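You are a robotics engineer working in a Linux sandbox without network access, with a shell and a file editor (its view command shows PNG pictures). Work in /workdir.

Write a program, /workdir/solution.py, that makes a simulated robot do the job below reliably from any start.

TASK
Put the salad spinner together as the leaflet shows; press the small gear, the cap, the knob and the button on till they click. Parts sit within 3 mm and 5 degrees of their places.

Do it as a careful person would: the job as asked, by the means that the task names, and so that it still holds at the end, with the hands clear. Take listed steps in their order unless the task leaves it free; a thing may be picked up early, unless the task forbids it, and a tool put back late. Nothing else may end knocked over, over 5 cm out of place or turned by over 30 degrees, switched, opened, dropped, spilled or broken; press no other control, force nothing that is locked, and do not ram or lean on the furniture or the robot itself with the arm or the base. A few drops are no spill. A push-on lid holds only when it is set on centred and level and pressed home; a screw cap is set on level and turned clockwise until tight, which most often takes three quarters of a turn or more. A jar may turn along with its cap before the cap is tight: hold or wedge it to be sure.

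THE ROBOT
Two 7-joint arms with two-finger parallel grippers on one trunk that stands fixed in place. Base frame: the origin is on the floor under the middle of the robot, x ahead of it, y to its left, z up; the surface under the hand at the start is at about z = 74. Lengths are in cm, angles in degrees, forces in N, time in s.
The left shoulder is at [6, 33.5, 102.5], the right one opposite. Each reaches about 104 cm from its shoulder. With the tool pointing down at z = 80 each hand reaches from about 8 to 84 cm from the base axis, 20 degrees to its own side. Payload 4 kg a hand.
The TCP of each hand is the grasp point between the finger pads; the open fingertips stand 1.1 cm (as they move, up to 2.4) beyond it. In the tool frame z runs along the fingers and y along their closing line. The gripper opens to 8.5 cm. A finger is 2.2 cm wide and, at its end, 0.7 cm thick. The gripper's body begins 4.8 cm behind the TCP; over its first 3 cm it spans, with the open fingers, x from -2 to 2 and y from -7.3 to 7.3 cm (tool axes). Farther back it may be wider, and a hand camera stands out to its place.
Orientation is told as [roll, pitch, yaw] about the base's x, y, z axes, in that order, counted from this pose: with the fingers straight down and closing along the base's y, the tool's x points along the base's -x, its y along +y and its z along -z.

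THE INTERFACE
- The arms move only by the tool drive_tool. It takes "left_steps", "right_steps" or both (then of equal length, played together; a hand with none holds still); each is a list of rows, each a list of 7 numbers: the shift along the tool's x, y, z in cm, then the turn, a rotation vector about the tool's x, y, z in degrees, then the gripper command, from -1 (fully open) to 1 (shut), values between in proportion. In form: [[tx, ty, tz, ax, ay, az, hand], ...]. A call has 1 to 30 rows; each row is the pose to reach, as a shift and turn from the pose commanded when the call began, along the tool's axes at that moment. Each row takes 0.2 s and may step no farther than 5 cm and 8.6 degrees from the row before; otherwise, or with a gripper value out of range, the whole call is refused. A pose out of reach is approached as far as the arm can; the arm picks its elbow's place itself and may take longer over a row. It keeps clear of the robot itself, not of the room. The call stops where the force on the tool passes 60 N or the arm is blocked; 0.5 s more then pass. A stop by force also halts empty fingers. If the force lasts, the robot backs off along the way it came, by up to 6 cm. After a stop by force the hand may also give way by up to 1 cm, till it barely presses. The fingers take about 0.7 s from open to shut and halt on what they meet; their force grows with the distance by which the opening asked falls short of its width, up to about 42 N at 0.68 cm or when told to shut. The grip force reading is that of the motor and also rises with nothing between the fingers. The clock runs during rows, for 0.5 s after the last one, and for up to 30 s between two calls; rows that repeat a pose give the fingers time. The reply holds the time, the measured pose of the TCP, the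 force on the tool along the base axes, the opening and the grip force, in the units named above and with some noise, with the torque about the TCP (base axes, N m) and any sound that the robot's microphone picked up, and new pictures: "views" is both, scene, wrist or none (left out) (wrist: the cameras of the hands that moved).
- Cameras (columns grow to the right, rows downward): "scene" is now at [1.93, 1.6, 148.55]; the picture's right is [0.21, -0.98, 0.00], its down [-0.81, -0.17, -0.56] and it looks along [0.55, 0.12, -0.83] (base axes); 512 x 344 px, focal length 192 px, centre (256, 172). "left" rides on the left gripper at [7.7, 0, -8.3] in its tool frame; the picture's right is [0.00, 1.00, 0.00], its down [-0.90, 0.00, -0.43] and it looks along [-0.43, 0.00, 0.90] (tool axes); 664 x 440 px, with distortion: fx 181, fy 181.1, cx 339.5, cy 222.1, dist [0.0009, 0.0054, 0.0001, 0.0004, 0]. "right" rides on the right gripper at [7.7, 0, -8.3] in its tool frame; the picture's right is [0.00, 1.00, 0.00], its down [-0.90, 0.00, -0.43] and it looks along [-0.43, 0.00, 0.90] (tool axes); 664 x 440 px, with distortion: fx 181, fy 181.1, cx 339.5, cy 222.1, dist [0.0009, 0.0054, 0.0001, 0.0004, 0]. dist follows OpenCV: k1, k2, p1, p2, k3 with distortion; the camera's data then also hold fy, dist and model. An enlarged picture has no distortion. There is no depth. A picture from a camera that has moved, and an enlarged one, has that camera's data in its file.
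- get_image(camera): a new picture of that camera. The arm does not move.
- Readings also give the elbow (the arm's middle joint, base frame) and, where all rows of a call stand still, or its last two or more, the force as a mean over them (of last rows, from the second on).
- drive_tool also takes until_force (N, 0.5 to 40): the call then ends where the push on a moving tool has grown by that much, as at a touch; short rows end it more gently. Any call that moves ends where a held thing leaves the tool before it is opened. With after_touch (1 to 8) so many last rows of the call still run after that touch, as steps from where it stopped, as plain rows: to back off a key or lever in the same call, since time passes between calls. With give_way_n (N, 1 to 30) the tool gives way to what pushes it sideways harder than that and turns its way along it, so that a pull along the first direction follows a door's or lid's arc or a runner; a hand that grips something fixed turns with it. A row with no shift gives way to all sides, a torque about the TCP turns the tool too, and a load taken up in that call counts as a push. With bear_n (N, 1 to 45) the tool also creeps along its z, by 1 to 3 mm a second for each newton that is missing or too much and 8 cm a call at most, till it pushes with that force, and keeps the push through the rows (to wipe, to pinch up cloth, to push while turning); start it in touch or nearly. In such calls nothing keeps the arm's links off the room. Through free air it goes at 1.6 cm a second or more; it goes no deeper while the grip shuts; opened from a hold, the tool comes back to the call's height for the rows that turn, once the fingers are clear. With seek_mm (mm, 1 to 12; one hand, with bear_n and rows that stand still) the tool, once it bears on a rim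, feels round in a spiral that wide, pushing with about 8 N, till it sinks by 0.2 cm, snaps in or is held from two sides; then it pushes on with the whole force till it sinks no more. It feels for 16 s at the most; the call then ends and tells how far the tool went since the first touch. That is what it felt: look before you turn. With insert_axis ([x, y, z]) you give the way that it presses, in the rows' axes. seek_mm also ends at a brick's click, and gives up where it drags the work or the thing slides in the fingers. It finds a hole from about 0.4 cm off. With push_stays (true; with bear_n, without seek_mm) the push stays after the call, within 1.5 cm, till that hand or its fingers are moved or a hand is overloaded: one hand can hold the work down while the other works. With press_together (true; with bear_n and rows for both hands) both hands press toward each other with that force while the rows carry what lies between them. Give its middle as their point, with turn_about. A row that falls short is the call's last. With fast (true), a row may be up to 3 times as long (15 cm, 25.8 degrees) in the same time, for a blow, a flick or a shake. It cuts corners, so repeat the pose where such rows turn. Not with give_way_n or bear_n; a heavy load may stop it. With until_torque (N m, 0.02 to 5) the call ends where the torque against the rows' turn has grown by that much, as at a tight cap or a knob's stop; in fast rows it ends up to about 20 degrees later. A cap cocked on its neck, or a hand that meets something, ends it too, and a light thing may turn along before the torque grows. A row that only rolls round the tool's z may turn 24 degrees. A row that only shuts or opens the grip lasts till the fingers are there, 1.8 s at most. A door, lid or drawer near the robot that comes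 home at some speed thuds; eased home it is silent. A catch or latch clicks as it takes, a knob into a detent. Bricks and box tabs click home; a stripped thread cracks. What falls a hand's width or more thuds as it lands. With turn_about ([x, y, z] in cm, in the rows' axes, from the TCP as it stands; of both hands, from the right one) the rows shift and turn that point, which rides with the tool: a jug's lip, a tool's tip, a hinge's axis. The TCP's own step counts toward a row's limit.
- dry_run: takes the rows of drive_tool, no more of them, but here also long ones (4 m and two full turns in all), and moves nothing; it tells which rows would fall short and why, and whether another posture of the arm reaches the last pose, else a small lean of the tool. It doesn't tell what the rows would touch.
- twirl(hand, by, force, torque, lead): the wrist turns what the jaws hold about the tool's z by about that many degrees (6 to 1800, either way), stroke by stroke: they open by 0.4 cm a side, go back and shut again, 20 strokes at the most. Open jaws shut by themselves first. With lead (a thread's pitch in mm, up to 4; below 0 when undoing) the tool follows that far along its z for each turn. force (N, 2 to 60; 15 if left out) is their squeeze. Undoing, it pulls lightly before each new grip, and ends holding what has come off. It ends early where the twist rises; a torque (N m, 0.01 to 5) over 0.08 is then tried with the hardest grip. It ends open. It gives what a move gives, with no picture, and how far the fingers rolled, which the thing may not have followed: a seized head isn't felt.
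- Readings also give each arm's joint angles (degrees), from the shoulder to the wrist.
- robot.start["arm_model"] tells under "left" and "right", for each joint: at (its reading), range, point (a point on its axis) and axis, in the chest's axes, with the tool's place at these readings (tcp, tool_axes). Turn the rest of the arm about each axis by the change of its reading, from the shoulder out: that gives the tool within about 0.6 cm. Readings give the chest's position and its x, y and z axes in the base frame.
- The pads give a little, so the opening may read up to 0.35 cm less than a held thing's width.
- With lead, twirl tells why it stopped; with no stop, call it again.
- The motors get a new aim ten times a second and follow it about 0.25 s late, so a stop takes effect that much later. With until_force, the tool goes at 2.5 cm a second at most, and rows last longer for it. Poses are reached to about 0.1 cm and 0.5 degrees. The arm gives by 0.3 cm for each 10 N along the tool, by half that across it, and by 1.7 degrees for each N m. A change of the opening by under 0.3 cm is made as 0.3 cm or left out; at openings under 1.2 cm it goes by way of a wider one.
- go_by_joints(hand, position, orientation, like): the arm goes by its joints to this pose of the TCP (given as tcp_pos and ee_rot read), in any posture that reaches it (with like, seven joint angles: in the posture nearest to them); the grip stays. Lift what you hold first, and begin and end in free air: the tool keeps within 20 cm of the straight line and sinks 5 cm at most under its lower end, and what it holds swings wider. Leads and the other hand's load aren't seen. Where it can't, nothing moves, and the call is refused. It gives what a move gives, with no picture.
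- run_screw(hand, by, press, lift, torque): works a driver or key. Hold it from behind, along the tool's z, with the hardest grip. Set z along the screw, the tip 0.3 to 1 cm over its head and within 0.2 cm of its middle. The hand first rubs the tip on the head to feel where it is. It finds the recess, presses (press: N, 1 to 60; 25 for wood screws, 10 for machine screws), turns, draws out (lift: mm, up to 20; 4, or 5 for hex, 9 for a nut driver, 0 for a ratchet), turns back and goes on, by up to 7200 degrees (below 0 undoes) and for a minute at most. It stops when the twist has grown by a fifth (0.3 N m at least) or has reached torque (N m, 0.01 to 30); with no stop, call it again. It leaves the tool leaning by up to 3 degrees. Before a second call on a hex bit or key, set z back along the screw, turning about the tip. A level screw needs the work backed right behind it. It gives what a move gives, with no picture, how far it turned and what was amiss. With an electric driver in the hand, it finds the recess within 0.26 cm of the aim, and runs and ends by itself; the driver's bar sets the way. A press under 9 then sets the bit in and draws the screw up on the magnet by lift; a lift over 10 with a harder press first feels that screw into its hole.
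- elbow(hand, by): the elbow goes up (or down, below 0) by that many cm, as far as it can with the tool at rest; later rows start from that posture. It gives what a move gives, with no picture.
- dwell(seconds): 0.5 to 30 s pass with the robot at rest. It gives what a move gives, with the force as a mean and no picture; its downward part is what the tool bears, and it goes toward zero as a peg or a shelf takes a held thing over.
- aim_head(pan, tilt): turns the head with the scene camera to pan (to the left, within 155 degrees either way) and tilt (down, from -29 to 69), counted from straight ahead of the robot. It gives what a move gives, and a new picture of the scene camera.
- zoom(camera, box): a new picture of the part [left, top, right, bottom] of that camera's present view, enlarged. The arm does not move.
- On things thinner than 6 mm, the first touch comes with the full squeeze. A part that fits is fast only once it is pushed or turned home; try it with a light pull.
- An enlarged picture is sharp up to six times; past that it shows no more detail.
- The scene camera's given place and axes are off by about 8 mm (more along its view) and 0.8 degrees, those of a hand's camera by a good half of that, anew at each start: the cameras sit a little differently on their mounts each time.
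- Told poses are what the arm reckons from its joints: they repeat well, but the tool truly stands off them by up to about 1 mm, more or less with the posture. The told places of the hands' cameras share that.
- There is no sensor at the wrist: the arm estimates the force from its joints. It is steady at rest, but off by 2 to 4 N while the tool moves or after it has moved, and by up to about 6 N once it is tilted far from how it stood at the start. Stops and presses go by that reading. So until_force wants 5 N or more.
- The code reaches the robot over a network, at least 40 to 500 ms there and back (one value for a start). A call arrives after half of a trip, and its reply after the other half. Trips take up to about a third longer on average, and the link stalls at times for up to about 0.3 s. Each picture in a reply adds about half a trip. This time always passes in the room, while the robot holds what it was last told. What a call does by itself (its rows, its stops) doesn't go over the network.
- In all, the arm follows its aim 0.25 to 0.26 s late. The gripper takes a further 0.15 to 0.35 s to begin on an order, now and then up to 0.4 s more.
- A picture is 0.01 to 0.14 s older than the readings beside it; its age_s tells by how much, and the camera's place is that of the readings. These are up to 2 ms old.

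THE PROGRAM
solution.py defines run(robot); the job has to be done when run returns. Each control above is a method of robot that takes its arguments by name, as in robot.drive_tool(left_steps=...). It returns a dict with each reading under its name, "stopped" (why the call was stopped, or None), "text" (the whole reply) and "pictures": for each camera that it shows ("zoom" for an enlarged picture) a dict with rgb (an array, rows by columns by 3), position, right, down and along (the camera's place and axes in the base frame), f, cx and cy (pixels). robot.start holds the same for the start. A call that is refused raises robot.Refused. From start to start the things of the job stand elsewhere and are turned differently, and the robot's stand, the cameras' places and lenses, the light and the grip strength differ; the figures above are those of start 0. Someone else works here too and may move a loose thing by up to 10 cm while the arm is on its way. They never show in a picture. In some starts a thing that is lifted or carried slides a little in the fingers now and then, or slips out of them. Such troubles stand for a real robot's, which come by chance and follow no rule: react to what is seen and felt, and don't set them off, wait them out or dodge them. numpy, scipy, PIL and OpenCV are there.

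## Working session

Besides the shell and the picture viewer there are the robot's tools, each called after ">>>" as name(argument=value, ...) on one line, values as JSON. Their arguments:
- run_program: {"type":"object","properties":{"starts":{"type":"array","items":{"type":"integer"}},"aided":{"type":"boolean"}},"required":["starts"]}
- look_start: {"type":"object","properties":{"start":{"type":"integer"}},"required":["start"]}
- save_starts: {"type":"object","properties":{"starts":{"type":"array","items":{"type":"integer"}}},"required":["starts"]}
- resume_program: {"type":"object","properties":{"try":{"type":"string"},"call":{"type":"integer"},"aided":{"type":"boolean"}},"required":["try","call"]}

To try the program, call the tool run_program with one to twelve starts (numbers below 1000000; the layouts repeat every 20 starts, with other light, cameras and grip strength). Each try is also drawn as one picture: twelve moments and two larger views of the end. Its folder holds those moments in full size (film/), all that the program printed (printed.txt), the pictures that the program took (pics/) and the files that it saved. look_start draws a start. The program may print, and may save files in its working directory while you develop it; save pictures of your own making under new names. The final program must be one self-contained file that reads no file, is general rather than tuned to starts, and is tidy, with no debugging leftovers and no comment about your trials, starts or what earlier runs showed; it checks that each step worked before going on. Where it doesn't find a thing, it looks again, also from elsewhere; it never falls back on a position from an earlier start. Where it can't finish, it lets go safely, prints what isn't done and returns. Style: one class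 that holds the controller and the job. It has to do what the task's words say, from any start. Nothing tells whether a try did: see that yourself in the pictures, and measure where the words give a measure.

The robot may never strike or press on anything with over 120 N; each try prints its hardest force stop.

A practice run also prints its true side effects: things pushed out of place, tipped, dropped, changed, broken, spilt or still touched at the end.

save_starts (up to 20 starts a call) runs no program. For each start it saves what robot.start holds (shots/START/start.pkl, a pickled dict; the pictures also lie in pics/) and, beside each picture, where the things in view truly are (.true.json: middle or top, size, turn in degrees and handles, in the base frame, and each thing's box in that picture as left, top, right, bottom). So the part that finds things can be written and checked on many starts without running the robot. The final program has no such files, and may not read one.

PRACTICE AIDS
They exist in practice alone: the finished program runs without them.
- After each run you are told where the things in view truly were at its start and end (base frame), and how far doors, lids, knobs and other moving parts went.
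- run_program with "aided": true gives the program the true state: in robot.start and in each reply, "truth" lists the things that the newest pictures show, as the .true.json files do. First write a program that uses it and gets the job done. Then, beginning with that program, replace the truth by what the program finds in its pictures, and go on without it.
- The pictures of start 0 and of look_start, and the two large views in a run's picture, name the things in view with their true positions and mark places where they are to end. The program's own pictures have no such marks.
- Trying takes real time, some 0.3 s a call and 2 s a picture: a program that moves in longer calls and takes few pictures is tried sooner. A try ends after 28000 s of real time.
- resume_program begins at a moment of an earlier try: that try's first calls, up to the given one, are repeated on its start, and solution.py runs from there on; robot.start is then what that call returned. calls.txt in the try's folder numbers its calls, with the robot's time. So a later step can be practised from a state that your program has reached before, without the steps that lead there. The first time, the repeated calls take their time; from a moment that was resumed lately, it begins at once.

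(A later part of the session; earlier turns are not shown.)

```bash
cd /workdir; ls; ls src dev; wc -l src/*; cat dev/dbg.py; cat dev/rec.py; cat dev/build.sh
```

```text
__pycache__
dev
lay.py
pics
runs
shots
solution.py
src
start0
dev:
base0.py
build.sh
d2.py
d3.py
d4.py
d_scan.py
dbg.py
dims.py
ds.pkl
e1.py
e2.py
e3.py
e4.py
ed.py
geo0.py
lay2.py
lg.py
m005.pkl
m009.pkl
mkds.py
mont.py
off.py
p009.pkl
rec.py
t1.py
t10.py
t11.py
t12.py
t13.py
t14.py
t2.py
t3.py
t4.py
t5.py
t6.py
t7.py
t8.py
t9.py
tm.py
tr.sh
x0.py
x1.py
x2.py
xd.py

src:
a_head.py
b_shapes.py
c_geom.py
d_fit.py
e_find.py
m_motion.py
n_seeing.py
p_job.py
z_run.py
   36 src/a_head.py
  110 src/b_shapes.py
  205 src/c_geom.py
  257 src/d_fit.py
  232 src/e_find.py
  181 src/m_motion.py
  228 src/n_seeing.py
  303 src/p_job.py
    4 src/z_run.py
 1556 total
import time as _t, traceback as _tb
TN={'bowl':'spinner bowl','basket':'spinner basket','cover':'basket cover','lid':'spinner lid','small gear':'small gear','large gear':'large gear','cap':'gear cap','knob':'crank knob','button':'brake button'}
_LOG=open('trace.txt','w'); _J=[None]
def _p(*a): print(_J[0].robot._n,_J[0].hand[0],*a,file=_LOG,flush=True)
def _truth(name,frame):
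    t=_J[0].robot._T.get(TN[name])
    return '' if not t else f" err {(middle_of(name,frame)-t['centre']).round(2)} T{t['tilt']}"
def _sh(name,f):
    return f"{name} {f.frame.p.round(2)} t{tilt_of(f.frame):.1f} y{azimuth(f.frame.R[:,0]):.0f} sup {f.support:.2f} {f.confirmed:.0f}/{f.expected} st{f.strain:.2f}"+_truth(name,f.frame)
_depth=[0]
def _wrapfit(fn):
    def g(views,name,*a,**k):
        _depth[0]+=1
        try: f=fn(views,name,*a,**k)
        finally: _depth[0]-=1
        if not _depth[0]: _p(fn.__name__,_sh(name,f),'' if f.mount is None else f"mount {np.degrees(f.mount[:3]).round(2)} {f.mount[3:].round(2)}")
        return f
    return g
_ee=either_end
def either_end(views,name,guess,others,lead=0.0):
    a,b=(refine(views,name,f,others) for f in (guess,frame_about(name,middle_of(name,guess),-guess.R[:,2])))
    _p('  ends %s %.2f'%(name,(merit(a)-merit(b))/max(a.expected,1)))
    return b if merit(b)>merit(a)+lead*a.expected else a
fit_large=_wrapfit(fit_large); search_pose=_wrapfit(search_pose); either_end=_wrapfit(either_end)
_snd=is_sound
def is_sound(fit,*a):
    r=_snd(fit,*a)
    if __import__('sys')._getframe(1).f_code.co_name=='measure_base': _p('  base sound',r,f"{fit.support:.2f} {fit.confirmed:.0f}/{fit.expected}",fit.frame.p.round(2))
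    return r
class D(SpinnerJob):
    def fit_here(s,name,guess,*a,**k):
        f=super().fit_here(name,guess,*a,**k); _p('held' if s.held else 'here',_sh(name,f),'d',((f.frame.p-guess.p)@s.tool().R).round(2),'w',s.opening()); return f
    def feel(s,pose,*a,**k):
        d=super().feel(pose,*a,**k); _p('feel left %.2f'%d,'F',s.reading[s.hand+'_force'],s.reading.get('heard') or ''); return d
    def push(s,sh):
        super().push(sh); s._pf=getattr(s,'_pf',[])+[f"{s.upward_force():.0f}"+('*' if s.reading.get('heard') else '')]
    def press(s,name):
        s._pf=[]
        try: super().press(name)
        finally: _p('press',name,' '.join(s._pf))
    def choose(s,name):
        t=_t.time(); n=s.robot._n; G,goal,d=super().choose(name); g=G.tool
        _p('plan',name,'seat' if d else f'stage t{tilt_of(goal):.0f}','pick',pose_of(s.hand,compose(s.where[name],g)).round(0),'put',pose_of(s.hand,compose(goal,g)).round(0),'tips',(g.p+g.R[:,2]*tip_depth(G.width)).round(2),f'p{G.pitch} h{G.hold:.2f}',f'{_t.time()-t:.1f}s',s.robot._n-n,'dry'); return G,goal,d
    def survey(s):
        f=super().survey(); _p('survey',' '.join(f"{n[:5]}:{len(v)}"+(f"/{np.linalg.norm((v[0].p-s.robot._T[TN[n]]['centre'])[:2]):.1f}" if v and TN[n] in s.robot._T else '') for n,v in f.items()),'leaf',s.leaflet[:,0].min(initial=999).round()); return f
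    def places_in(s,view,name,point):
        f=super().places_in(view,name,point); _p('scan',name,[x.p.round(1).tolist() for x in f],s.robot._T.get(TN[name],{}).get('centre','')); return f
    def bring(s,name):
        _pk.dump({k:v for k,v in vars(s).items() if k not in ('robot','reading')},open(f'state_{s.robot._n}.pkl','wb')); _p('STEP',name,'t',s.reading['t']); return super().bring(name)
    def recover(s):
        _p('MISHAP',_tb.format_exc().strip().split('\n')[-1][:200],'@',[f.name for f in _tb.extract_tb(__import__('sys').exc_info()[2])][1:],s.reading[s.hand+'_joint angles']); super().recover()
    def is_seated(s,name,*a,**k):
        o=s.where[name].p-s.seat(name).p
        if np.linalg.norm(o)<3: _p('seated?',name,o.round(2),'tilt %.1f'%tilt_of(s.where[name]))
        return super().is_seated(name,*a,**k)
def run(robot):
    j=D(_Rec(robot)); _J[0]=j; t=_t.time()
    try: j.run()
    except Exception: _p(_tb.format_exc()); print('CRASH',_tb.format_exc()[-600:])
    _p('end',f'{_t.time()-t:.0f}s','robot t',j.reading['t'],{k:round(v) for k,v in j.robot._tt.items()})
import pickle as _pk
class _Rec:
    """Development only: logs every call and reply."""
    def __init__(s,robot):
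        s._r=robot; s.start=robot.start; s.Refused=robot.Refused; s._f=open('log.pkl','wb'); s._n=0; s._T={}; s._tt={}
        s._dump('start',{},robot.start)
    def _dump(s,name,kw,r):
        for t in r.get('truth',[]): s._T[t['name']]=t
        if 'pictures' in r:
            r={**r,'pictures':{k:{**p,'rgb':cv2.imencode('.jpg',p['rgb'],[1,97,cv2.IMWRITE_JPEG_SAMPLING_FACTOR,cv2.IMWRITE_JPEG_SAMPLING_FACTOR_444])[1]} for k,p in r['pictures'].items()}}
        _pk.dump((s._n,name,kw,r),s._f); s._f.flush()
    def __getattr__(s,name):
        def f(**kw):
            import time; t=time.time(); r=getattr(s._r,name)(**kw); s._tt[name]=s._tt.get(name,0)+time.time()-t
            s._n+=1
            s._dump(name,kw,r)
            return r
        return f
#!/bin/bash
# build.sh [extra dev files] -> solution.py
cd /workdir; cat src/[a-y]_*.py > solution.py
if [ $# -eq 0 ]; then cat src/z_*.py >> solution.py; else for f in "$@"; do echo >> solution.py; cat dev/$f >> solution.py; done; fi
python3 -m py_compile solution.py
```

```bash
cd /workdir; cat src/a_head.py src/b_shapes.py src/c_geom.py
```

```text
"""Assemble the salad spinner: basket, cover, lid, two gears, cap, knob and button.

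Every part is modelled as a few solids of revolution.  A part is first found by its colour or its
rings, then measured by fitting the model's edges to enlarged pictures of the hand cameras.
Lengths are in cm, forces in N.  A tool pose is [x, y, z, roll, pitch, yaw] with angles in degrees.
"""
import itertools
from collections import Counter, namedtuple
from types import SimpleNamespace

import cv2
import numpy as np
from scipy.spatial.transform import Rotation

Frame = namedtuple("Frame", "R p")
Grasp = namedtuple("Grasp", "tool pitch width hold")

# ---------------------------------------------------------------------------------------- robot
TABLE = 74.0
UP = np.array([0.0, 0.0, 1.0])
TOOL_DOWN = np.diag([-1.0, 1.0, -1.0])
SHOULDER = {"left": np.array([6.0, 33.5]), "right": np.array([6.0, -33.5])}
SIDE = {"left": 1.0, "right": -1.0}
SHOULDER_HEIGHT = 102.5
UPPER_ARM, FOREARM, WRIST_TO_TCP = 42.0, 31.4, 31.0
WRIST_RANGE = (26.5, 71.3)
REST_POSE = {hand: np.array([43, 59 * side, 104, 0, 0, 125 * side]) for hand, side in SIDE.items()}
REST_JOINTS = [-60, 25, -39, 82, 15, 79, 76]
FULL_OPENING = 8.5
PAD_HALF_WIDTH = 1.1
PAD_LENGTH = 3.8
MAX_ZOOM = 6.0
MAP_BORDER = 110
MAP_SCALE = 4
MAP_GRID = np.dstack(np.meshgrid(np.arange(10, 110, 1 / MAP_SCALE), np.arange(-70, 75, 1 / MAP_SCALE)))

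# ---------------------------------------------------------------------------------------- parts
BLANK, ROUND, SHARP = range(3)


def lathe(*profile, at=0.0, clear=False):
    """A solid of revolution about the vertical through (at, 0).

    The profile lists (radius, height) with the material on its left.  A ROUND corner shows only
    as an outline, a BLANK one gives no usable edge.  A clear solid hides nothing.
    """
    kinds = np.array([(*corner, SHARP)[2] if corner[0] else BLANK for corner in profile])
    return SimpleNamespace(corners=np.array([corner[:2] for corner in profile], float), kinds=kinds,
                           at=np.array([at, 0.0, 0.0]), clear=clear)


POST_X, SOCKET_X, PIN_X = 5.0, -5.5, 2.65
SHAPES = {
    "bowl": [
        lathe((1.8, 0.4, BLANK), (1.8, 0.9), (0.45, 0.9), (0.45, 1.98), (0.15, 2.28), (0, 2.28)),
        lathe((5.8, 0), (6.8, 0, BLANK), (6.8, 0.45), (9.2, 10.6), (8.9, 10.6), clear=True)],
    "basket": [
        lathe((0, 0), (6.0, 0), (7.78, 8.0), (7.46, 8.0), (5.8, 0.6, BLANK), (1.1, 0.6, BLANK),
              (1.1, 7.56), (0.5, 7.56), (0.5, 11.2), (0.3, 11.4), (0, 11.4))],
    "cover": [
        lathe((0.57, 0, BLANK), (7.9, 0, BLANK), (7.9, 0.25), (1.5, 0.25), (1.5, 1.4), (0.57, 1.4),
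              (0.57, 0, BLANK))],
    "lid": [
        lathe((0.6, 0.8, BLANK), (8.8, 0.8, BLANK), (9.6, 0.8), (9.6, 2.3), (9.25, 2.3),
              (9.25, 1.1), (0.6, 1.1), (0.6, 0.8, BLANK)),
        lathe((0.6, 1.1), (0.6, 3.75), (0.45, 3.9), (0, 3.9), at=POST_X),
        lathe((1.4, 1.1), (1.4, 1.8), (1.04, 1.8), (1.04, 1.1), (0, 1.1), at=SOCKET_X)],
    "large gear": [
        lathe((0.65, 0, BLANK), (3.8, 0, BLANK), (3.8, 0.8, BLANK), (1.35, 0.8), (1.35, 1.8),
              (0.65, 1.8), (0.65, 0, BLANK)),
        lathe((0.4, 0.8), (0.4, 2.15), (0.25, 2.3), (0, 2.3), at=PIN_X)],
    "small gear": [
        lathe((0, 1.3), (0.565, 1.3, BLANK), (0.565, 0), (1.15, 0, BLANK), (1.15, 0.8, BLANK),
              (0.95, 0.8), (0.95, 1.94, ROUND), (0.89, 2.04), (0, 2.1))],
    "cap": [
        lathe((0, 1.0), (0.645, 1.0, BLANK), (0.645, 0.1), (0.745, 0), (1.1, 0),
              (1.1, 1.3, ROUND), (1.04, 1.44), (0, 1.5))],
    "knob": [
        lathe((0, 1.5), (0.445, 1.5, BLANK), (0.445, 0.1), (0.545, 0), (1.05, 0),
              (1.05, 3.18, ROUND), (0.985, 3.34), (0, 3.4))],
    "button": [
        lathe((0, 0), (0.9, 0), (1.0, 0.1), (1.0, 1.95, ROUND), (0.93, 2.11, ROUND),
              (0.84, 2.18, ROUND), (0, 2.2))],
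}

# A part shows as a patch of its colour with this radius at this height.
Part = namedtuple("Part", "colour patch patch_height radius height")
PARTS = {
    "bowl": Part("white", 1.5, 0.9, 9.2, 10.6),
    "basket": Part("grey", 8.3, 4.8, 7.8, 11.4),
    "cover": Part("yellow", 7.0, 0.3, 7.9, 1.4),
    "lid": Part("green", 8.5, 1.7, 9.6, 3.9),
    "small gear": Part("white", 1.0, 1.9, 1.3, 2.1),
    "large gear": Part("white", 3.3, 1.5, 3.9, 2.3),
    "cap": Part("black", 1.1, 1.2, 1.1, 1.5),
    "knob": Part("green", 1.3, 1.4, 1.05, 3.4),
    "button": Part("red", 1.1, 1.4, 1.0, 2.2),
}

SURVEY_ORDER = ("lid", "cover", "basket", "bowl", "knob", "button", "cap", "large gear", "small gear")

# The upright cylinder of each part that the pads take; the fingertips stay above its low end.
Band = namedtuple("Band", "x radius low high")
BANDS = {
    "basket": Band(0, 0.5, 8.4, 11.2),
    "cover": Band(0, 1.5, 0.42, 1.4),
    "lid": Band(POST_X, 0.6, 1.35, 3.75),
    "small gear": Band(0, 0.95, 0.95, 1.95),
    "large gear": Band(0, 1.35, 0.95, 1.8),
    "cap": Band(0, 1.1, 0.25, 1.35),
    "knob": Band(0, 1.05, 0.8, 3.2),
    "button": Band(0, 1.0, 0.88, 2.0),
}
TEETH = {"small gear": Band(0, 1.28, 0.0, 0.8)}

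# The leaflet's steps: the part below, the seat on it and how deep the two go into each other.
Step = namedtuple("Step", "base seat depth clicks")
STEPS = {
    "basket": Step("bowl", (0, 0, 1.0), 1.3, False),
    "cover": Step("basket", (0, 0, 8.05), 3.35, False),
    "lid": Step("cover", (0, 0, 0.75), 1.8, False),
    "small gear": Step("basket", (0, 0, 9.92), 1.48, True),
    "large gear": Step("lid", (POST_X, 0, 1.1), 2.8, False),
    "cap": Step("large gear", (0, 0, 1.8), 1.0, True),
    "knob": Step("large gear", (PIN_X, 0, 0.8), 1.5, True),
    "button": Step("lid", (SOCKET_X, 0, 1.1), 0.7, True),
}
CRANK_ANGLE = -60.0
PRESS_LIMIT = 52.0
MOST_ATTEMPTS = 14


def surface_points(shape, spacing):
    points = []
    for solid in shape:
        for a, b in zip(solid.corners[:-1], solid.corners[1:]):
            for radius, height in np.linspace(a, b, int(np.linalg.norm(b - a) / spacing) + 2):
                angle = np.linspace(0, 2 * np.pi, int(2 * np.pi * radius / spacing) + 2)[1:]
                points.append(solid.at + np.column_stack(
                    [radius * np.cos(angle), radius * np.sin(angle), np.full(len(angle), height)]))
    return np.vstack(points)


SURFACES = {name: surface_points(SHAPES[name], 0.6 if part.radius > 5 else 0.25)
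            for name, part in PARTS.items()}

# ------------------------------------------------------------------------------------- geometry
def unit(v):
    return np.asarray(v, float) / np.linalg.norm(v)


def wrap(angle):
    return (angle + 180.0) % 360.0 - 180.0


def heading(degrees):
    return np.array([np.cos(np.radians(degrees)), np.sin(np.radians(degrees)), 0.0])


def azimuth(v):
    return np.degrees(np.arctan2(v[1], v[0]))


def angle_between(a, b):
    return np.degrees(np.arccos(np.clip(np.dot(unit(a), unit(b)), -1.0, 1.0)))


def turn(rotvec):
    return cv2.Rodrigues(np.asarray(rotvec, float))[0]


def turn_z(degrees):
    return turn(UP * np.radians(degrees))


def turn_onto(a, b):
    """The smallest rotation that takes direction a to direction b."""
    axis = np.cross(a, b)
    if np.linalg.norm(axis) < 1e-9:
        axis = np.cross(a, [0.6, 0.8, 0.0])
    return turn(unit(axis) * np.radians(angle_between(a, b)))


def upright(x, y, z, yaw=0.0):
    return Frame(turn_z(yaw), np.array([x, y, z], float))


def compose(a, b):
    return Frame(a.R @ b.R, a.p + a.R @ b.p)


def inverse(a):
    return Frame(a.R.T, -a.R.T @ a.p)


def place(frame, points):
    return np.asarray(points, float) @ frame.R.T + frame.p


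def local(frame, points):
    return (np.asarray(points, float) - frame.p) @ frame.R


def tilt_of(frame):
    return angle_between(frame.R[:, 2], UP)


def moved(frame, shift):
    return Frame(frame.R, frame.p + shift)


def middle_of(name, frame):
    return place(frame, [0, 0, PARTS[name].height / 2])


def frame_about(name, middle, axis):
    return Frame(turn_onto(UP, axis), middle - unit(axis) * PARTS[name].height / 2)


def lowest_point(name, frame):
    return place(frame, SURFACES[name])[:, 2].min()


def is_small(name):
    return PARTS[name].radius < 2


def tool_frame(pose):
    R = Rotation.from_euler("xyz", pose[3:], degrees=True).as_matrix() @ TOOL_DOWN
    return Frame(R, np.array(pose[:3], float))


def tip_depth(opening):
    """How far the fingertips stand beyond the TCP."""
    return np.sqrt(5.71 ** 2 - (opening / 2 - 0.5) ** 2) - 3.21


def hand_boxes(opening):
    """The hand as boxes [low corner, high corner] in the tool frame; the pads come first."""
    y, z = opening / 2, tip_depth(opening)
    layers = [(PAD_HALF_WIDTH, y, y + 0.72, z - PAD_LENGTH, z),
              (1.0, y, y + 1.35, z - 4.3, z - 0.6),
              (1.5, y, y + 3.3, z - 6.5, z - 4.2),
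              (1.9, y, min(y + 5.5, 7.5), -9.5, z - 6.5)]
    boxes = []
    for half, inner, outer, back, front in layers:
        boxes += [[(-half, inner, back), (half, outer, front)],
                  [(-half, -outer, back), (half, -inner, front)]]
    boxes += [[(-2.0, -4.2, -10.0), (2.0, 4.2, -4.8)],
              [(-3.8, -3.8, -16.0), (3.8, 3.8, -10.0)],
              [(6.2, -1.4, -11.6), (9.8, 1.4, -8.2)],
              [(3.0, -4.8, -17.5), (8.0, 4.8, -13.7)],
              [(-4.7, -4.7, -35.0), (4.7, 4.7, -16.0)]]
    return np.array(boxes, float)


def hand_corners(opening):
    """The corners of the hand's boxes, eight to a box."""
    boxes = hand_boxes(opening)
    return np.stack([boxes[:, [i, j, k], [0, 1, 2]] for i, j, k in np.ndindex(2, 2, 2)], axis=1)


def hand_gap(tool, opening, points, enough=4.0):
    """The distance from the hand to the nearest of the points."""
    boxes, q = hand_boxes(opening), local(tool, points)
    q = q[np.all((q > boxes.min(axis=(0, 1)) - enough) & (q < boxes.max(axis=(0, 1)) + enough), axis=1)]
    outside = np.maximum(np.maximum(boxes[:, 0] - q[:, None], q[:, None] - boxes[:, 1]), 0)
    return float(np.sqrt((outside ** 2).sum(axis=2).min(initial=enough ** 2)))


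def part_gap(name, frame, points):
    """The distance from the cylinder round a part to the nearest of the points."""
    x, y, z = local(frame, points).T
    radial = np.maximum(np.hypot(x, y) - PARTS[name].radius, 0)
    axial = np.maximum(np.maximum(-z, z - PARTS[name].height), 0)
    return float(np.hypot(radial, axial).min())


def wrist_of(hand, tool):
    """The wrist's place as seen from the shoulder."""
    return tool.p - WRIST_TO_TCP * tool.R[:, 2] - [*SHOULDER[hand], SHOULDER_HEIGHT]


def twist_of(hand, tool):
    """How far the tool is turned outward from the wrist's stop, where the camera faces the shoulder."""
    yaw = azimuth(tool.R[:, 1]) - 90
    return 150 + wrap(SIDE[hand] * (yaw - azimuth(wrist_of(hand, tool))) - 150)


def reaches(hand, tool):
    """Whether the arm can hold the tool there with its elbow up."""
    wrist = wrist_of(hand, tool)
    span, along = np.linalg.norm(wrist), unit(wrist)
    if not WRIST_RANGE[0] < span < WRIST_RANGE[1]:
        return False
    share = (UPPER_ARM ** 2 - FOREARM ** 2 + span ** 2) / (2 * span)
    elbow = share * along + np.sqrt(UPPER_ARM ** 2 - share ** 2) * unit(UP - along[2] * along)
    return angle_between(wrist - elbow, tool.R[:, 2]) < 106 and 20 < twist_of(hand, tool) < 290


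def pose_of(hand, tool):
    """The tool frame as a pose, with its yaw in the turn that the wrist can reach there."""
    roll, pitch, yaw = Rotation.from_matrix(tool.R @ TOOL_DOWN).as_euler("xyz", degrees=True)
    about = azimuth(wrist_of(hand, tool)) + SIDE[hand] * twist_of(hand, tool)
    return np.array([*tool.p, roll, pitch, about + wrap(yaw - about)])


def raised(hand, pose, height):
    """The pose at another height, drawn toward the shoulder if the arm is too short for it."""
    pose = np.array([*pose[:2], height, *pose[3:]])
    wrist = wrist_of(hand, tool_frame(pose))
    longest = np.sqrt(max(WRIST_RANGE[1] ** 2 - wrist[2] ** 2, 0))
    pose[:2] -= unit(wrist[:2]) * max(np.linalg.norm(wrist[:2]) - longest, 0)
    return pose


def between(poses, step, degrees):
    """Poses along the straight lines through the given ones, without the first."""
    path = []
    for a, b in zip(poses[:-1], poses[1:]):
        count = max(np.linalg.norm((b - a)[:3]) / step, np.abs((b - a)[3:]).sum() / degrees)
        path += list(np.linspace(a, b, int(count) + 2)[1:])
    return path


def grasps(name, pitch, spin):
    """Grasps of the part, deepest first: the tool in its frame, and the length of each pad's hold.

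    The fingers lean from the part's axis by pitch and close across the heading spin.  Beyond
    90 degrees they come from its base, and stay clear of the table when the part is laid down.
    """
    band = TEETH.get(name, BANDS[name]) if abs(pitch) > 90 else BANDS[name]
    R = tool_frame([0, 0, 0, 0, pitch, spin]).R
    rise, run = PAD_HALF_WIDTH * np.abs([np.sin(np.radians(pitch)), np.cos(np.radians(pitch))])
    outward = np.sign(pitch) * -heading(spin)
    free_end = band.low if name in TEETH else 0.15
    if abs(pitch) < 40:
        heights, beyond = np.arange(band.low + rise, band.high, 0.15), [0.0]
    elif abs(pitch) <= 90:
        heights, beyond = np.arange(free_end, band.high, 0.15) + rise, np.arange(0.7, 0, -0.15)
    else:
        heights = np.arange(PARTS[name].height - 0.2, 0, -0.15) - rise
        beyond = min(0.7, band.radius - 0.25 - run) - np.array([0, 0.15, 0.3])
    axis = np.array([(band.x, 0, z) for z in np.arange(min(band.low, free_end), band.high, 0.05)])
    for height, overshoot in itertools.product(heights, beyond):
        tips = Frame(R, np.array([band.x, 0, height]) + overshoot * outward)
        x, _, z = local(tips, axis).T
        hold = 0.05 * np.count_nonzero((np.abs(x) < PAD_HALF_WIDTH - 0.1) & (z < -0.05))
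        if hold > 0.45:
            tool = moved(tips, -R[:, 2] * tip_depth(2 * band.radius))
            yield Grasp(tool, pitch, 2 * band.radius, min(hold, 1.5))
```

```bash
cd /workdir; cat src/d_fit.py src/e_find.py
```

```text
# ------------------------------------------------------------------------- fitting model edges
def aimed(view, mount):
    """The view with its told place and axes corrected by the mount's error."""
    return SimpleNamespace(**{**vars(view), "eye": view.told_eye + view.told_axes.T @ mount[3:],
                              "axes": turn(mount[:3]) @ view.told_axes})


def project(view, points):
    q = (np.asarray(points, float) - view.eye) @ view.axes.T
    return q[..., :2] / np.maximum(q[..., 2:], 1e-3) * view.f + view.centre


def ray(view, pixel):
    return unit(np.append((np.asarray(pixel) - view.centre) / view.f, 1.0) @ view.axes)


def in_picture(view, pixels, margin=4):
    return np.all((pixels > margin) & (pixels < view.size - 1 - margin), axis=-1)


def behind_solids(points, eye, shape):
    """Which points the shape hides from the eye, all in the shape's frame."""
    hidden = np.zeros(len(points), bool)
    dx, dy, dz = (eye - points).T[:, :, None]
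    for solid in shape:
        if solid.clear:
            continue
        x, y, z = (points - solid.at).T[:, :, None]
        (r0, z0), (r1, z1) = solid.corners[:-1].T, solid.corners[1:].T
        with np.errstate(all="ignore"):
            t = (z0 - z) / dz
            r = np.hypot(x + t * dx, y + t * dy)
            hit = (z0 == z1) & (t > 0) & (t < 1) & ((r - r0) * (r - r1) < 0)
            slope = (r1 - r0) / (z1 - z0)
            radius, growth = r0 + slope * (z - z0), slope * dz
            a, b = dx * dx + dy * dy - growth ** 2, x * dx + y * dy - radius * growth
            root = np.sqrt(b * b - a * (x * x + y * y - radius ** 2))
            for t in ((-b - root) / a, (-b + root) / a):
                hit |= (t > 0) & (t < 1) & ((z + t * dz - z0) * (z + t * dz - z1) < 0)
        hidden |= hit.any(axis=1)
    return hidden


def behind_hand(view, points, margin=0.04):
    """Which points the camera's own gripper hides."""
    if view.tool is None:
        return np.zeros(len(points), bool)
    boxes = hand_boxes(view.opening)[:-3]
    eye = local(view.tool, view.eye)
    way = (local(view.tool, points) - eye)[:, None, :]
    with np.errstate(all="ignore"):
        low, high = (boxes[:, 0] - margin - eye) / way, (boxes[:, 1] + margin - eye) / way
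    enter, leave = np.minimum(low, high).max(axis=2), np.maximum(low, high).min(axis=2)
    return np.any((enter < leave) & (leave > 0) & (enter < 1), axis=1)


def model_edges(shape, eye, spacing):
    """Points and tangents along the rings and outlines that the shape shows to the eye."""
    points, tangents, normals = [], [], []

    def add(solid, radius, height, angle, tangent, normal):
        c, s = np.cos(angle), np.sin(angle)
        points.append(np.column_stack([radius * c, radius * s, height + 0 * c]) + solid.at)
        tangents.append(np.column_stack([tangent[0] * c - tangent[1] * s,
                                         tangent[0] * s + tangent[1] * c, tangent[2] + 0 * c]))
        normals.append(np.column_stack([normal[0] * c, normal[0] * s, normal[1] + 0 * c]))

    for solid in shape:
        steps = np.diff(solid.corners, axis=0)
        lengths = np.linalg.norm(steps, axis=1)
        outward = steps[:, ::-1] * [1, -1] / lengths[:, None]
        e = eye - solid.at
        for i in np.flatnonzero(solid.kinds):
            radius, height = solid.corners[i]
            count = int(np.clip(2 * np.pi * radius / spacing, 14, 140))
            angle = (np.arange(count) + 0.5) * 2 * np.pi / count
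            before, after = outward[i - 1] if i else [0, 0.5], outward[min(i, len(steps) - 1)]
            if solid.kinds[i] == ROUND:
                way = np.column_stack([e[0] * np.cos(angle) + e[1] * np.sin(angle) - radius,
                                       np.full(count, e[2] - height)])
                angle = angle[(way @ before) * (way @ after) < 0]
            add(solid, radius, height, angle, (0, 1, 0), unit(before + after))
        for i in np.flatnonzero((solid.kinds[1:] != BLANK) & (outward[:, 0] > 0.2)):
            cosine = ((outward[i] @ solid.corners[i] - outward[i, 1] * e[2])
                      / (outward[i, 0] * np.hypot(e[0], e[1]) + 1e-9))
            count = int(min(lengths[i] * np.hypot(e[0], e[1]) / np.linalg.norm(e) / spacing, 40))
            if abs(cosine) < 1 and count:
                line = solid.corners[i] + np.outer((np.arange(count) + 0.5) / count, steps[i])
                for sign in (-1, 1):
                    angle = np.full(count, np.arctan2(e[1], e[0]) + sign * np.arccos(cosine))
                    add(solid, *line.T, angle, (steps[i, 0], 0, steps[i, 1]), outward[i])
    points, tangents, normals = np.vstack(points), np.vstack(tangents), np.vstack(normals)
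    seen = ~behind_solids(points + 0.012 * normals, eye, shape)
    return points[seen], tangents[seen]


def in_sight(view, points, others):
    """Which points the view shows, with other shapes standing about."""
    seen = in_picture(view, project(view, points)) & ~behind_hand(view, points)
    for shape, frame in (*others, *view.load):
        seen &= ~behind_solids(local(frame, points), local(frame, view.eye), shape)
    return seen


def expected_edges(view, shape, frame, others=(), spacing=7):
    """Where the shape's edges should show: points in its frame, pixels and normals."""
    eye = local(frame, view.eye)
    points, tangents = model_edges(shape, eye, spacing * np.linalg.norm(eye) / view.f)
    world = place(frame, points)
    pixels = project(view, world)
    along = project(view, world + 0.01 * tangents @ frame.R.T) - pixels
    normals = along[:, ::-1] * [1, -1] / (np.linalg.norm(along, axis=1)[:, None] + 1e-12)
    seen = in_sight(view, world, others)
    return points[seen], pixels[seen], normals[seen]


def nearest_edges(view, pixels, normals, window):
    """Offset along each normal to the likeliest edge in the picture, and its weight."""
    if not len(pixels):
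        return np.zeros(0), np.zeros(0)
    steps = np.arange(-int(window) - 2, int(window) + 3)
    across = normals[:, ::-1] * [-1, 1]
    profile = 0.0
    for side in (-2, 0, 2):
        line = (pixels + side * across)[:, None, :] + steps[:, None] * normals[:, None, :]
        profile = profile + cv2.remap(view.image, line.astype(np.float32), None, cv2.INTER_LINEAR,
                                      borderMode=cv2.BORDER_REPLICATE) / 3
    slope = np.linalg.norm(profile[:, 2:] - profile[:, :-2], axis=2) / 2
    a, b, c = slope[:, :-2], slope[:, 1:-1], slope[:, 2:]
    peak = (b > a) & (b >= c)
    offsets = steps[2:-2] + np.where(peak, 0.5 * (a - c) / np.minimum(a - 2 * b + c, -1e-6), 0)
    weights = np.where(peak, b ** 3 / (b ** 3 + view.faint ** 3), 0)
    best = np.argmax(weights * np.exp(-0.5 * (offsets / (0.6 * window)) ** 2), axis=1)
    rows = np.arange(len(best))
    return offsets[rows, best], weights[rows, best]


def edge_maps(view):
    """How much each pixel looks like an edge, for eight directions of the edge's normal."""
    if not view.maps:
        gx, gy = (cv2.Sobel(view.image, cv2.CV_32F, *order) / 8 for order in ((1, 0), (0, 1)))
        for k in range(8):
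            c, s = float(np.cos(k * np.pi / 8)), float(np.sin(k * np.pi / 8))
            power, cross = ((gx * c + gy * s) ** 2).sum(axis=2), ((gy * c - gx * s) ** 2).sum(axis=2)
            edge = cv2.GaussianBlur(power / (power + 4 * cross + 3 * view.faint ** 2), (0, 0), 1.3)
            view.maps.append(np.pad(edge - cv2.GaussianBlur(edge, (0, 0), 5), MAP_BORDER))
    return view.maps


def shift_scores(view, pixels, normals, reach):
    """For each shift in the picture, how well the expected edges then lie on real ones."""
    maps = edge_maps(view)
    directions = np.round(np.arctan2(normals[:, 1], normals[:, 0]) * 8 / np.pi).astype(int) % 8
    size = 2 * reach + 1
    total = np.zeros((size, size), np.float32)
    for (u, v), k in zip(np.round(pixels).astype(int) + MAP_BORDER - reach, directions):
        total += maps[k][v:v + size, u:u + size]
    return total


def slide_and_scale(view, pixels, normals, leeway):
    """The expected edges, laid best on real ones; leeway is the doubt as a share of the range."""
    if not len(pixels):
        return pixels
    reach = min(int(leeway * view.f) + 1, MAP_BORDER - 20)
    offsets = pixels - pixels.mean(axis=0)
    radius = np.linalg.norm(offsets, axis=1).max() + 1e-6
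    steps = min(int(0.7 * leeway * radius / 2 + 0.5), 6)
    best, found = -np.inf, pixels
    for growth in np.arange(-steps, steps + 1) * 2 / radius:
        scores = shift_scores(view, pixels + growth * offsets, normals, reach)
        if scores.max() > best:
            v, u = np.unravel_index(np.argmax(scores), scores.shape)
            best, found = scores.max(), pixels + growth * offsets + [u - reach, v - reach]
    return found


def fit_shape(views, shape, guess, spread, search=0.0, others=(), mount=None, windows=(5, 4, 3, 3, 2)):
    """Fit the shape's frame to the edges in the views.

    spread gives how far the guess may be off: along x, y, z in cm, in tilt and in spin in degrees.
    search (cm) first slides the model over each picture.  With mount, the camera's mounting error
    is fitted too.  Each view may be off by the small error of the arm's own reckoning.
    The result's support is the share of the expected edges that the worst view confirms.
    """
    pivot = np.array([0.0, 0.0, np.mean([s.corners[:, 1].mean() for s in shape])])
    start = place(guess, pivot)
    mount_spread = [1e-7] * 6 if mount is None else [0.012] * 3 + [0.6] * 3
    prior = np.concatenate([spread[:3], np.radians([spread[3], spread[3], spread[4]]), mount_spread,
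                            [0.03 if len(views) > 1 else 1e-5] * (3 * len(views))])
    state = np.zeros(len(prior))

    def unpack():
        R = guess.R @ turn([state[3], state[4], 0]) @ turn([0, 0, state[5]])
        cameras = [aimed(v, v.mount if mount is None else mount + state[6:12]) for v in views]
        for k, camera in enumerate(cameras):
            camera.eye = camera.eye + state[12 + 3 * k:15 + 3 * k]
        return Frame(R, start + state[:3] - R @ pivot), cameras

    for window in ([0, 0] if search else []) + list(windows):
        frame, cameras = unpack()
        matches = []
        for camera in cameras:
            points, pixels, normals = expected_edges(camera, shape, frame, others)
            if window:
                offsets, weights = nearest_edges(camera, pixels, normals, window)
                found = pixels + offsets[:, None] * normals
            else:
                leeway = search / np.linalg.norm(start - camera.eye)
                found = slide_and_scale(camera, pixels, normals, leeway)
                weights = np.ones(len(pixels))
            matches.append((points, found, normals, weights * 60 / max(len(points), 60)))
        for _ in range(3):
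            frame, cameras = unpack()
            normal_matrix, gradient = np.diag(prior ** -2.0), state / prior ** 2
            for k, (camera, (points, found, normals, weights)) in enumerate(zip(cameras, matches)):
                world = place(frame, points)
                q = (world - camera.eye) @ camera.axes.T
                error = ((project(camera, world) - found) * normals).sum(axis=1)
                g = np.column_stack([normals, -(normals * q[:, :2]).sum(axis=1) / q[:, 2]])
                g *= camera.f / q[:, 2:]
                G = g @ camera.axes
                J = np.zeros((len(points), len(state)))
                J[:, :3], J[:, 12 + 3 * k:15 + 3 * k] = G, -G
                moment = np.cross(world - start - state[:3], G)
                J[:, 3:6] = moment @ np.column_stack([guess.R[:, :2], frame.R[:, 2]])
                J[:, 6:9], J[:, 9:12] = np.cross(q, g), -G @ camera.told_axes.T
                w = weights / (1 + (3 * error / (window or 60)) ** 2) / (1 if window else 25)
                normal_matrix += J.T @ (J * w[:, None])
                gradient += J.T @ (w * error)
            state -= np.linalg.solve(normal_matrix, gradient)
    frame, cameras = unpack()
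    confirmed, counts = [], []
    for camera in cameras:
        _, pixels, normals = expected_edges(camera, shape, frame, others)
        offsets, weights = nearest_edges(camera, pixels, normals, 2.5)
        confirmed.append(float((weights * np.exp(-0.5 * (offsets / 0.9) ** 2)).sum()))
        counts.append(len(pixels))
    return SimpleNamespace(frame=frame, mount=None if mount is None else mount + state[6:12],
                           support=min(c / max(n, 12) for c, n in zip(confirmed, counts)),
                           confirmed=sum(confirmed), expected=sum(counts), cameras=cameras,
                           strain=float(np.abs(state[12:]).max()))


def make_view(picture, mount, tool=None, opening=0.0, load=()):
    """A picture made ready for measuring, with the gripper and its load that may be in the way."""
    u, _, vt = np.linalg.svd(np.array([picture["right"], picture["down"], picture["along"]], float))
    rgb = picture["rgb"].astype(np.float32)
    image = cv2.GaussianBlur(255 * (rgb / 255) ** 0.75, (0, 0), 0.9)
    grain = float(np.median(np.linalg.norm(image[:, 2:] - image[:, :-2], axis=2))) / 2
    view = SimpleNamespace(rgb=rgb, image=image, faint=0.8 + 1.5 * grain, maps=[], f=picture["f"],
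                           centre=np.array([picture["cx"], picture["cy"]]) - 0.5, mount=mount,
                           told_eye=np.array(picture["position"], float), told_axes=u @ vt,
                           size=np.array(rgb.shape[1::-1]), tool=tool, opening=opening, load=load)
    return aimed(view, mount)




# ------------------------------------------------------------------------------ finding by colour
def wood_colour(view):
    """The table's colour in a wide view; all other colours are judged against it."""
    grid = np.array([(x, y, TABLE) for x in range(30, 80) for y in range(-55, 56)], float)
    pixels = project(view, grid)
    u, v = pixels[in_picture(view, pixels) & ~behind_hand(view, grid)].astype(int).T
    colours = view.rgb[v, u] + 4
    red, blue = np.log(colours[:, ::2] / colours[:, 1:2]).T
    wooden = (red > -0.1) & (red < 0.5) & (blue > -1.0) & (blue < -0.25)
    return np.median(colours[wooden] if wooden.sum() > 20 else colours, axis=0)


def colour_maps(rgb, wood):
    """For each colour of the scene, how much each pixel shows it, from 0 to 1."""
    r, light, b = np.moveaxis(np.log((cv2.GaussianBlur(rgb, (0, 0), 0.8) + 4) / wood), 2, 0)
    red, blue = r - light, b - light
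    grey = (np.abs(red) < 0.45) & (blue > 0.2)
    maps = {"green": (red < -0.5) & (light > -1.3),
            "red": red > 0.55,
            "yellow": (blue < -0.9) & (red > -0.35) & (light > -0.2),
            "white": grey * np.clip((light - 0.08) / 0.32, 0, 1),
            "grey": grey & (blue > 0.3) & (light > -0.35),
            "black": (grey | (light < -1.1)) * (red < 0.45) * np.clip(-2.2 * light - 0.5, 0, 1),
            "wood": (np.abs(red - 0.07) < 0.25) & (np.abs(blue + 0.24) < 0.38) & (np.abs(light + 0.1) < 0.6),
            "board": grey & (red < -0.2) & (blue > 0.36) & (np.abs(light + 0.15) < 0.42),
            "glass": (np.abs(red + 0.12) < 0.13) & (np.abs(blue - 0.25) < 0.15) & (np.abs(light) < 0.25)}
    return {name: image.astype(np.float32) for name, image in maps.items()}


def ring_mean(image, inner, outer):
    """The mean of the image over a ring about each pixel."""
    distance = np.hypot(*np.mgrid[-int(outer):int(outer) + 1, -int(outer):int(outer) + 1])
    kernel = ((distance >= inner) & (distance <= outer)).astype(np.float32)
    return cv2.filter2D(image, -1, kernel / kernel.sum())


def patch_score(image, radius):
    """How much each pixel is the middle of a patch of this size that stands by itself."""
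    return ring_mean(image, 0, radius) - ring_mean(image, 1.25 * radius + 4, 1.9 * radius + 6)


def sample(image, pixels):
    where = np.asarray(pixels, np.float32)
    values = cv2.remap(image, where.reshape(-1, where.shape[-2], 2), None, cv2.INTER_LINEAR)
    return values.reshape(where.shape[:-1] + image.shape[2:])


def plan_view(views, wood, floor=TABLE):
    """The views' colours as seen from above, laid out 1 cm over the floor; later views cover."""
    points, maps = np.dstack([MAP_GRID, np.full(MAP_GRID.shape[:2], floor + 1)]), {}
    for view in views:
        pixels = project(view, points)
        hidden = behind_hand(view, points[::4, ::4].reshape(-1, 3), 0.3).reshape(len(points) // 4, -1)
        seen = in_picture(view, pixels, 2) & ~np.kron(hidden, np.ones((4, 4), bool))
        for colour, image in colour_maps(view.rgb, wood).items():
            maps[colour] = np.where(seen, sample(image, pixels), maps.get(colour, np.float32(0)))
    return SimpleNamespace(points=points, maps=maps, eye=views[0].eye, floor=floor)


def hull_area(pixels):
    """The part of a plan view within the convex hull of the pixels."""
    area = np.zeros(MAP_GRID.shape[:2], np.uint8)
    return cv2.fillConvexPoly(area, cv2.convexHull(np.int32(pixels)), 1) > 0


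def table_area(plan):
    """The part of the plan view that the table covers."""
    spans = []
    for share in plan.maps["wood"].mean(axis=1), plan.maps["wood"].mean(axis=0):
        wooden = share > 0.45 * share.max()
        spans.append(np.logical_or.accumulate(wooden) & np.logical_or.accumulate(wooden[::-1])[::-1])
    return np.outer(*spans)


def leaflet_area(plan):
    """The part of the plan view that the standing leaflet covers."""
    paper = (plan.maps["white"] > 0.6).astype(np.uint8)
    paper = cv2.morphologyEx(paper, cv2.MORPH_CLOSE, np.ones((5, 5)))
    paper = cv2.morphologyEx(paper, cv2.MORPH_OPEN, np.ones((4, 4)))
    area = np.zeros(paper.shape, bool)
    for outline in cv2.findContours(paper, cv2.RETR_EXTERNAL, cv2.CHAIN_APPROX_SIMPLE)[0]:
        hull = cv2.convexHull(outline)
        if cv2.contourArea(hull) > 500 * MAP_SCALE ** 2 and hull[:, 0, 0].min() > 35 * MAP_SCALE:
            area |= hull_area(hull)
    return area


def leaflet_points(area):
    """The leaflet as a wall that leans back from the near edge of its area."""
    foot = [row[covered][0] for row, covered in zip(MAP_GRID[::4], area[::4]) if covered.any()]
    return np.array([(x + 0.3 * rise, y, TABLE + 1 + rise)
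                     for x, y in foot for rise in range(27)]).reshape(-1, 3)


def at_height(eye, points, height):
    """Where the lines from the eye through the points are at this height."""
    return eye + (points - eye) * (height - eye[2]) / np.minimum(points[..., 2:] - eye[2], -1)


def covered_area(plan, name, frame):
    """The part of the plan view that a part covers."""
    points = place(frame, surface_points([s for s in SHAPES[name] if not s.clear], 1.0))
    on_plan = at_height(plan.eye, points, plan.floor + 1)[:, :2]
    return hull_area((on_plan - MAP_GRID[0, 0]) * MAP_SCALE)


def sightings(plan, name, table, known, near=None, count=3):
    """Upright frames where the part may stand on the plan view's floor, the likeliest first.

    known holds the frames of parts that might be mistaken for it; near is where it is expected.
    """
    part = PARTS[name]
    radius, colour = part.patch * MAP_SCALE, plan.maps[part.colour]
    score = patch_score(colour * (1 if part.patch > 4 else np.maximum(table, 0.3)), radius)
    if part.patch < 4:
        ground = ["glass"] if name == "bowl" else {"wood", "board", "green"} - {part.colour}
        around = np.max([plan.maps[kind] for kind in ground] + [~table], axis=0)
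        share = ring_mean(around, 1.25 * radius + 4, 1.9 * radius + 10)
        score *= np.clip(1.4 * share, 0.2, 1)
    for other, frame in known.items():
        if other != name and {PARTS[other].colour, part.colour} in ({part.colour}, {"white", "grey"}):
            score *= 1 - 0.7 * covered_area(plan, other, frame)
    score *= np.maximum(table, 0.3)
    if near is not None:
        score /= 1 + (np.linalg.norm(MAP_GRID - near[:2], axis=2) / 40) ** 4
    found, least = [], max(0.4 * score.max(), 0.1)
    while len(found) < count and score.max() > least:
        v, u = np.unravel_index(np.argmax(score), score.shape)
        x, y, _ = at_height(plan.eye, plan.points[v, u], plan.floor + part.patch_height)
        found.append(upright(x, y, plan.floor))
        cv2.circle(score, (int(u), int(v)), int(radius + 2 * MAP_SCALE), 0, -1)
    return found


# -------------------------------------------------------------------------- searching for a pose
def shrunk(view, factor):
    image = cv2.resize(view.image, None, fx=1 / factor, fy=1 / factor, interpolation=cv2.INTER_AREA)
    return SimpleNamespace(**{**vars(view), "image": image, "maps": [], "f": view.f / factor,
                              "centre": (view.centre + 0.5) / factor - 0.5,
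                              "size": np.array(image.shape[1::-1])})


def cube(reach, step):
    line = np.arange(-reach, reach + step / 2, step)
    return np.stack(np.meshgrid(line, line, line), axis=-1).reshape(len(line) ** 2, -1, 3)


def colour_centre(views, wood, name, guess):
    """The point near the guess at which all the views show a patch of the part's colour."""
    offsets, scores = cube(3.6, 0.15), []
    grid = np.dstack(np.meshgrid(np.arange(-90, 91), np.arange(-90, 91))) / 10
    for view in views:
        facing = turn_onto(UP, view.eye - guess)
        colour = colour_maps(view.rgb, wood)[PARTS[name].colour]
        image = sample(colour, project(view, guess + grid @ facing[:, :2].T))
        q, distance = offsets @ facing, np.linalg.norm(view.eye - guess)
        pixels = 90 + 10 * q[..., :2] * distance / (distance - q[..., 2:])
        scores.append(sample(patch_score(image, 11 * PARTS[name].patch), pixels))
    score = (np.mean(scores, axis=0) + np.min(scores, axis=0)) * (guess[2] + offsets[..., 2] > TABLE + 0.5)
    return guess + offsets.reshape(-1, 3)[np.argmax(score)]


def merit(fit):
    return fit.confirmed - 0.45 * fit.expected


def is_sound(fit, share=0.55):
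    """Whether every view, and this share of all the expected edges, bears the fit out."""
    return fit.support > 0.42 and fit.confirmed > share * fit.expected


def refine(views, name, guess, others=()):
    """Fit a small part from a rough guess, first in pictures of half the size."""
    shape, spread = SHAPES[name], (0.3, 0.3, 0.3, 10, 1e-3)
    rough = fit_shape([shrunk(view, 2) for view in views], shape, guess, spread, others=others,
                      windows=(7, 6, 5, 4, 3))
    return fit_shape(views, shape, rough.frame, spread, others=others, windows=(7, 5, 4, 3, 2))


def either_end(views, name, guess, others, lead=0.0):
    """Fit the part as guessed, or end for end if that does better by the lead."""
    turned = frame_about(name, middle_of(name, guess), -guess.R[:, 2])
    same, other = (refine(views, name, frame, others) for frame in (guess, turned))
    return other if merit(other) > merit(same) + lead * same.expected else same


def search_pose(views, name, middle, others=(), reach=1.3):
    """The best fit of a small part whose middle is about known, whichever way it lies."""
    shape, shifts = SHAPES[name], cube(reach, 0.1)
    coarse = [shrunk(view, view.f / np.linalg.norm(middle - view.eye) / 16) for view in views]
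    slide = int(16 * 1.8 * reach) + 1
    offsets = [project(view, middle + shifts) - project(view, middle) + slide for view in coarse]
    trials = []
    for k in range(300):
        z = 1 - (2 * k + 1) / 300
        axis = heading(137.508 * k) * np.sqrt(1 - z * z) + z * UP
        score = 0.0
        for view, offset in zip(coarse, offsets):
            _, pixels, normals = expected_edges(view, shape, frame_about(name, middle, axis), others, 3)
            score = score + sample(shift_scores(view, pixels, normals, slide), offset)
        trials.append((score.max(), axis, middle + shifts.reshape(-1, 3)[np.argmax(score)]))
    starts = []
    for _, axis, point in sorted(trials, key=lambda trial: -trial[0]):
        if len(starts) < 8 and all(angle_between(axis, other.R[:, 2]) > 22 for other in starts):
            starts.append(frame_about(name, point, axis))
    best = max((refine(views, name, start, others) for start in starts), key=merit)
    return either_end(views, name, best.frame, others)


def find_spin(views, name, frame, others):
    """The frame turned about its axis so that the part's posts lie on edges."""
    shape = SHAPES[name]

    def score(spin):
        spun = Frame(frame.R @ turn_z(spin), frame.p)
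        edges = [expected_edges(view, shape[1:], spun, [*others, (shape[:1], frame)]) for view in views]
        return sum(shift_scores(view, pixels, normals, 4).max()
                   for view, (_, pixels, normals) in zip(views, edges))

    return Frame(frame.R @ turn_z(max(range(0, 360, 3), key=score)), frame.p)


def fit_large(views, name, guess, others=(), shift=2.0, rise=0.4, tilt=4.0, mount=None):
    """Fit a large part that stands about as guessed, however it is turned about its axis."""
    shape, spread, search = SHAPES[name], (shift, shift, rise, tilt, 1e-3), 0.8 * shift
    if not shape[-1].at.any():
        return fit_shape(views, shape, guess, spread, search, others, mount)
    fit = fit_shape(views, shape[:1], guess, spread, search, others, mount)
    frame = find_spin(fit.cameras, name, fit.frame, others)
    return fit_shape(views, shape, frame, (*spread[:4], 3), 0, others, fit.mount)
```

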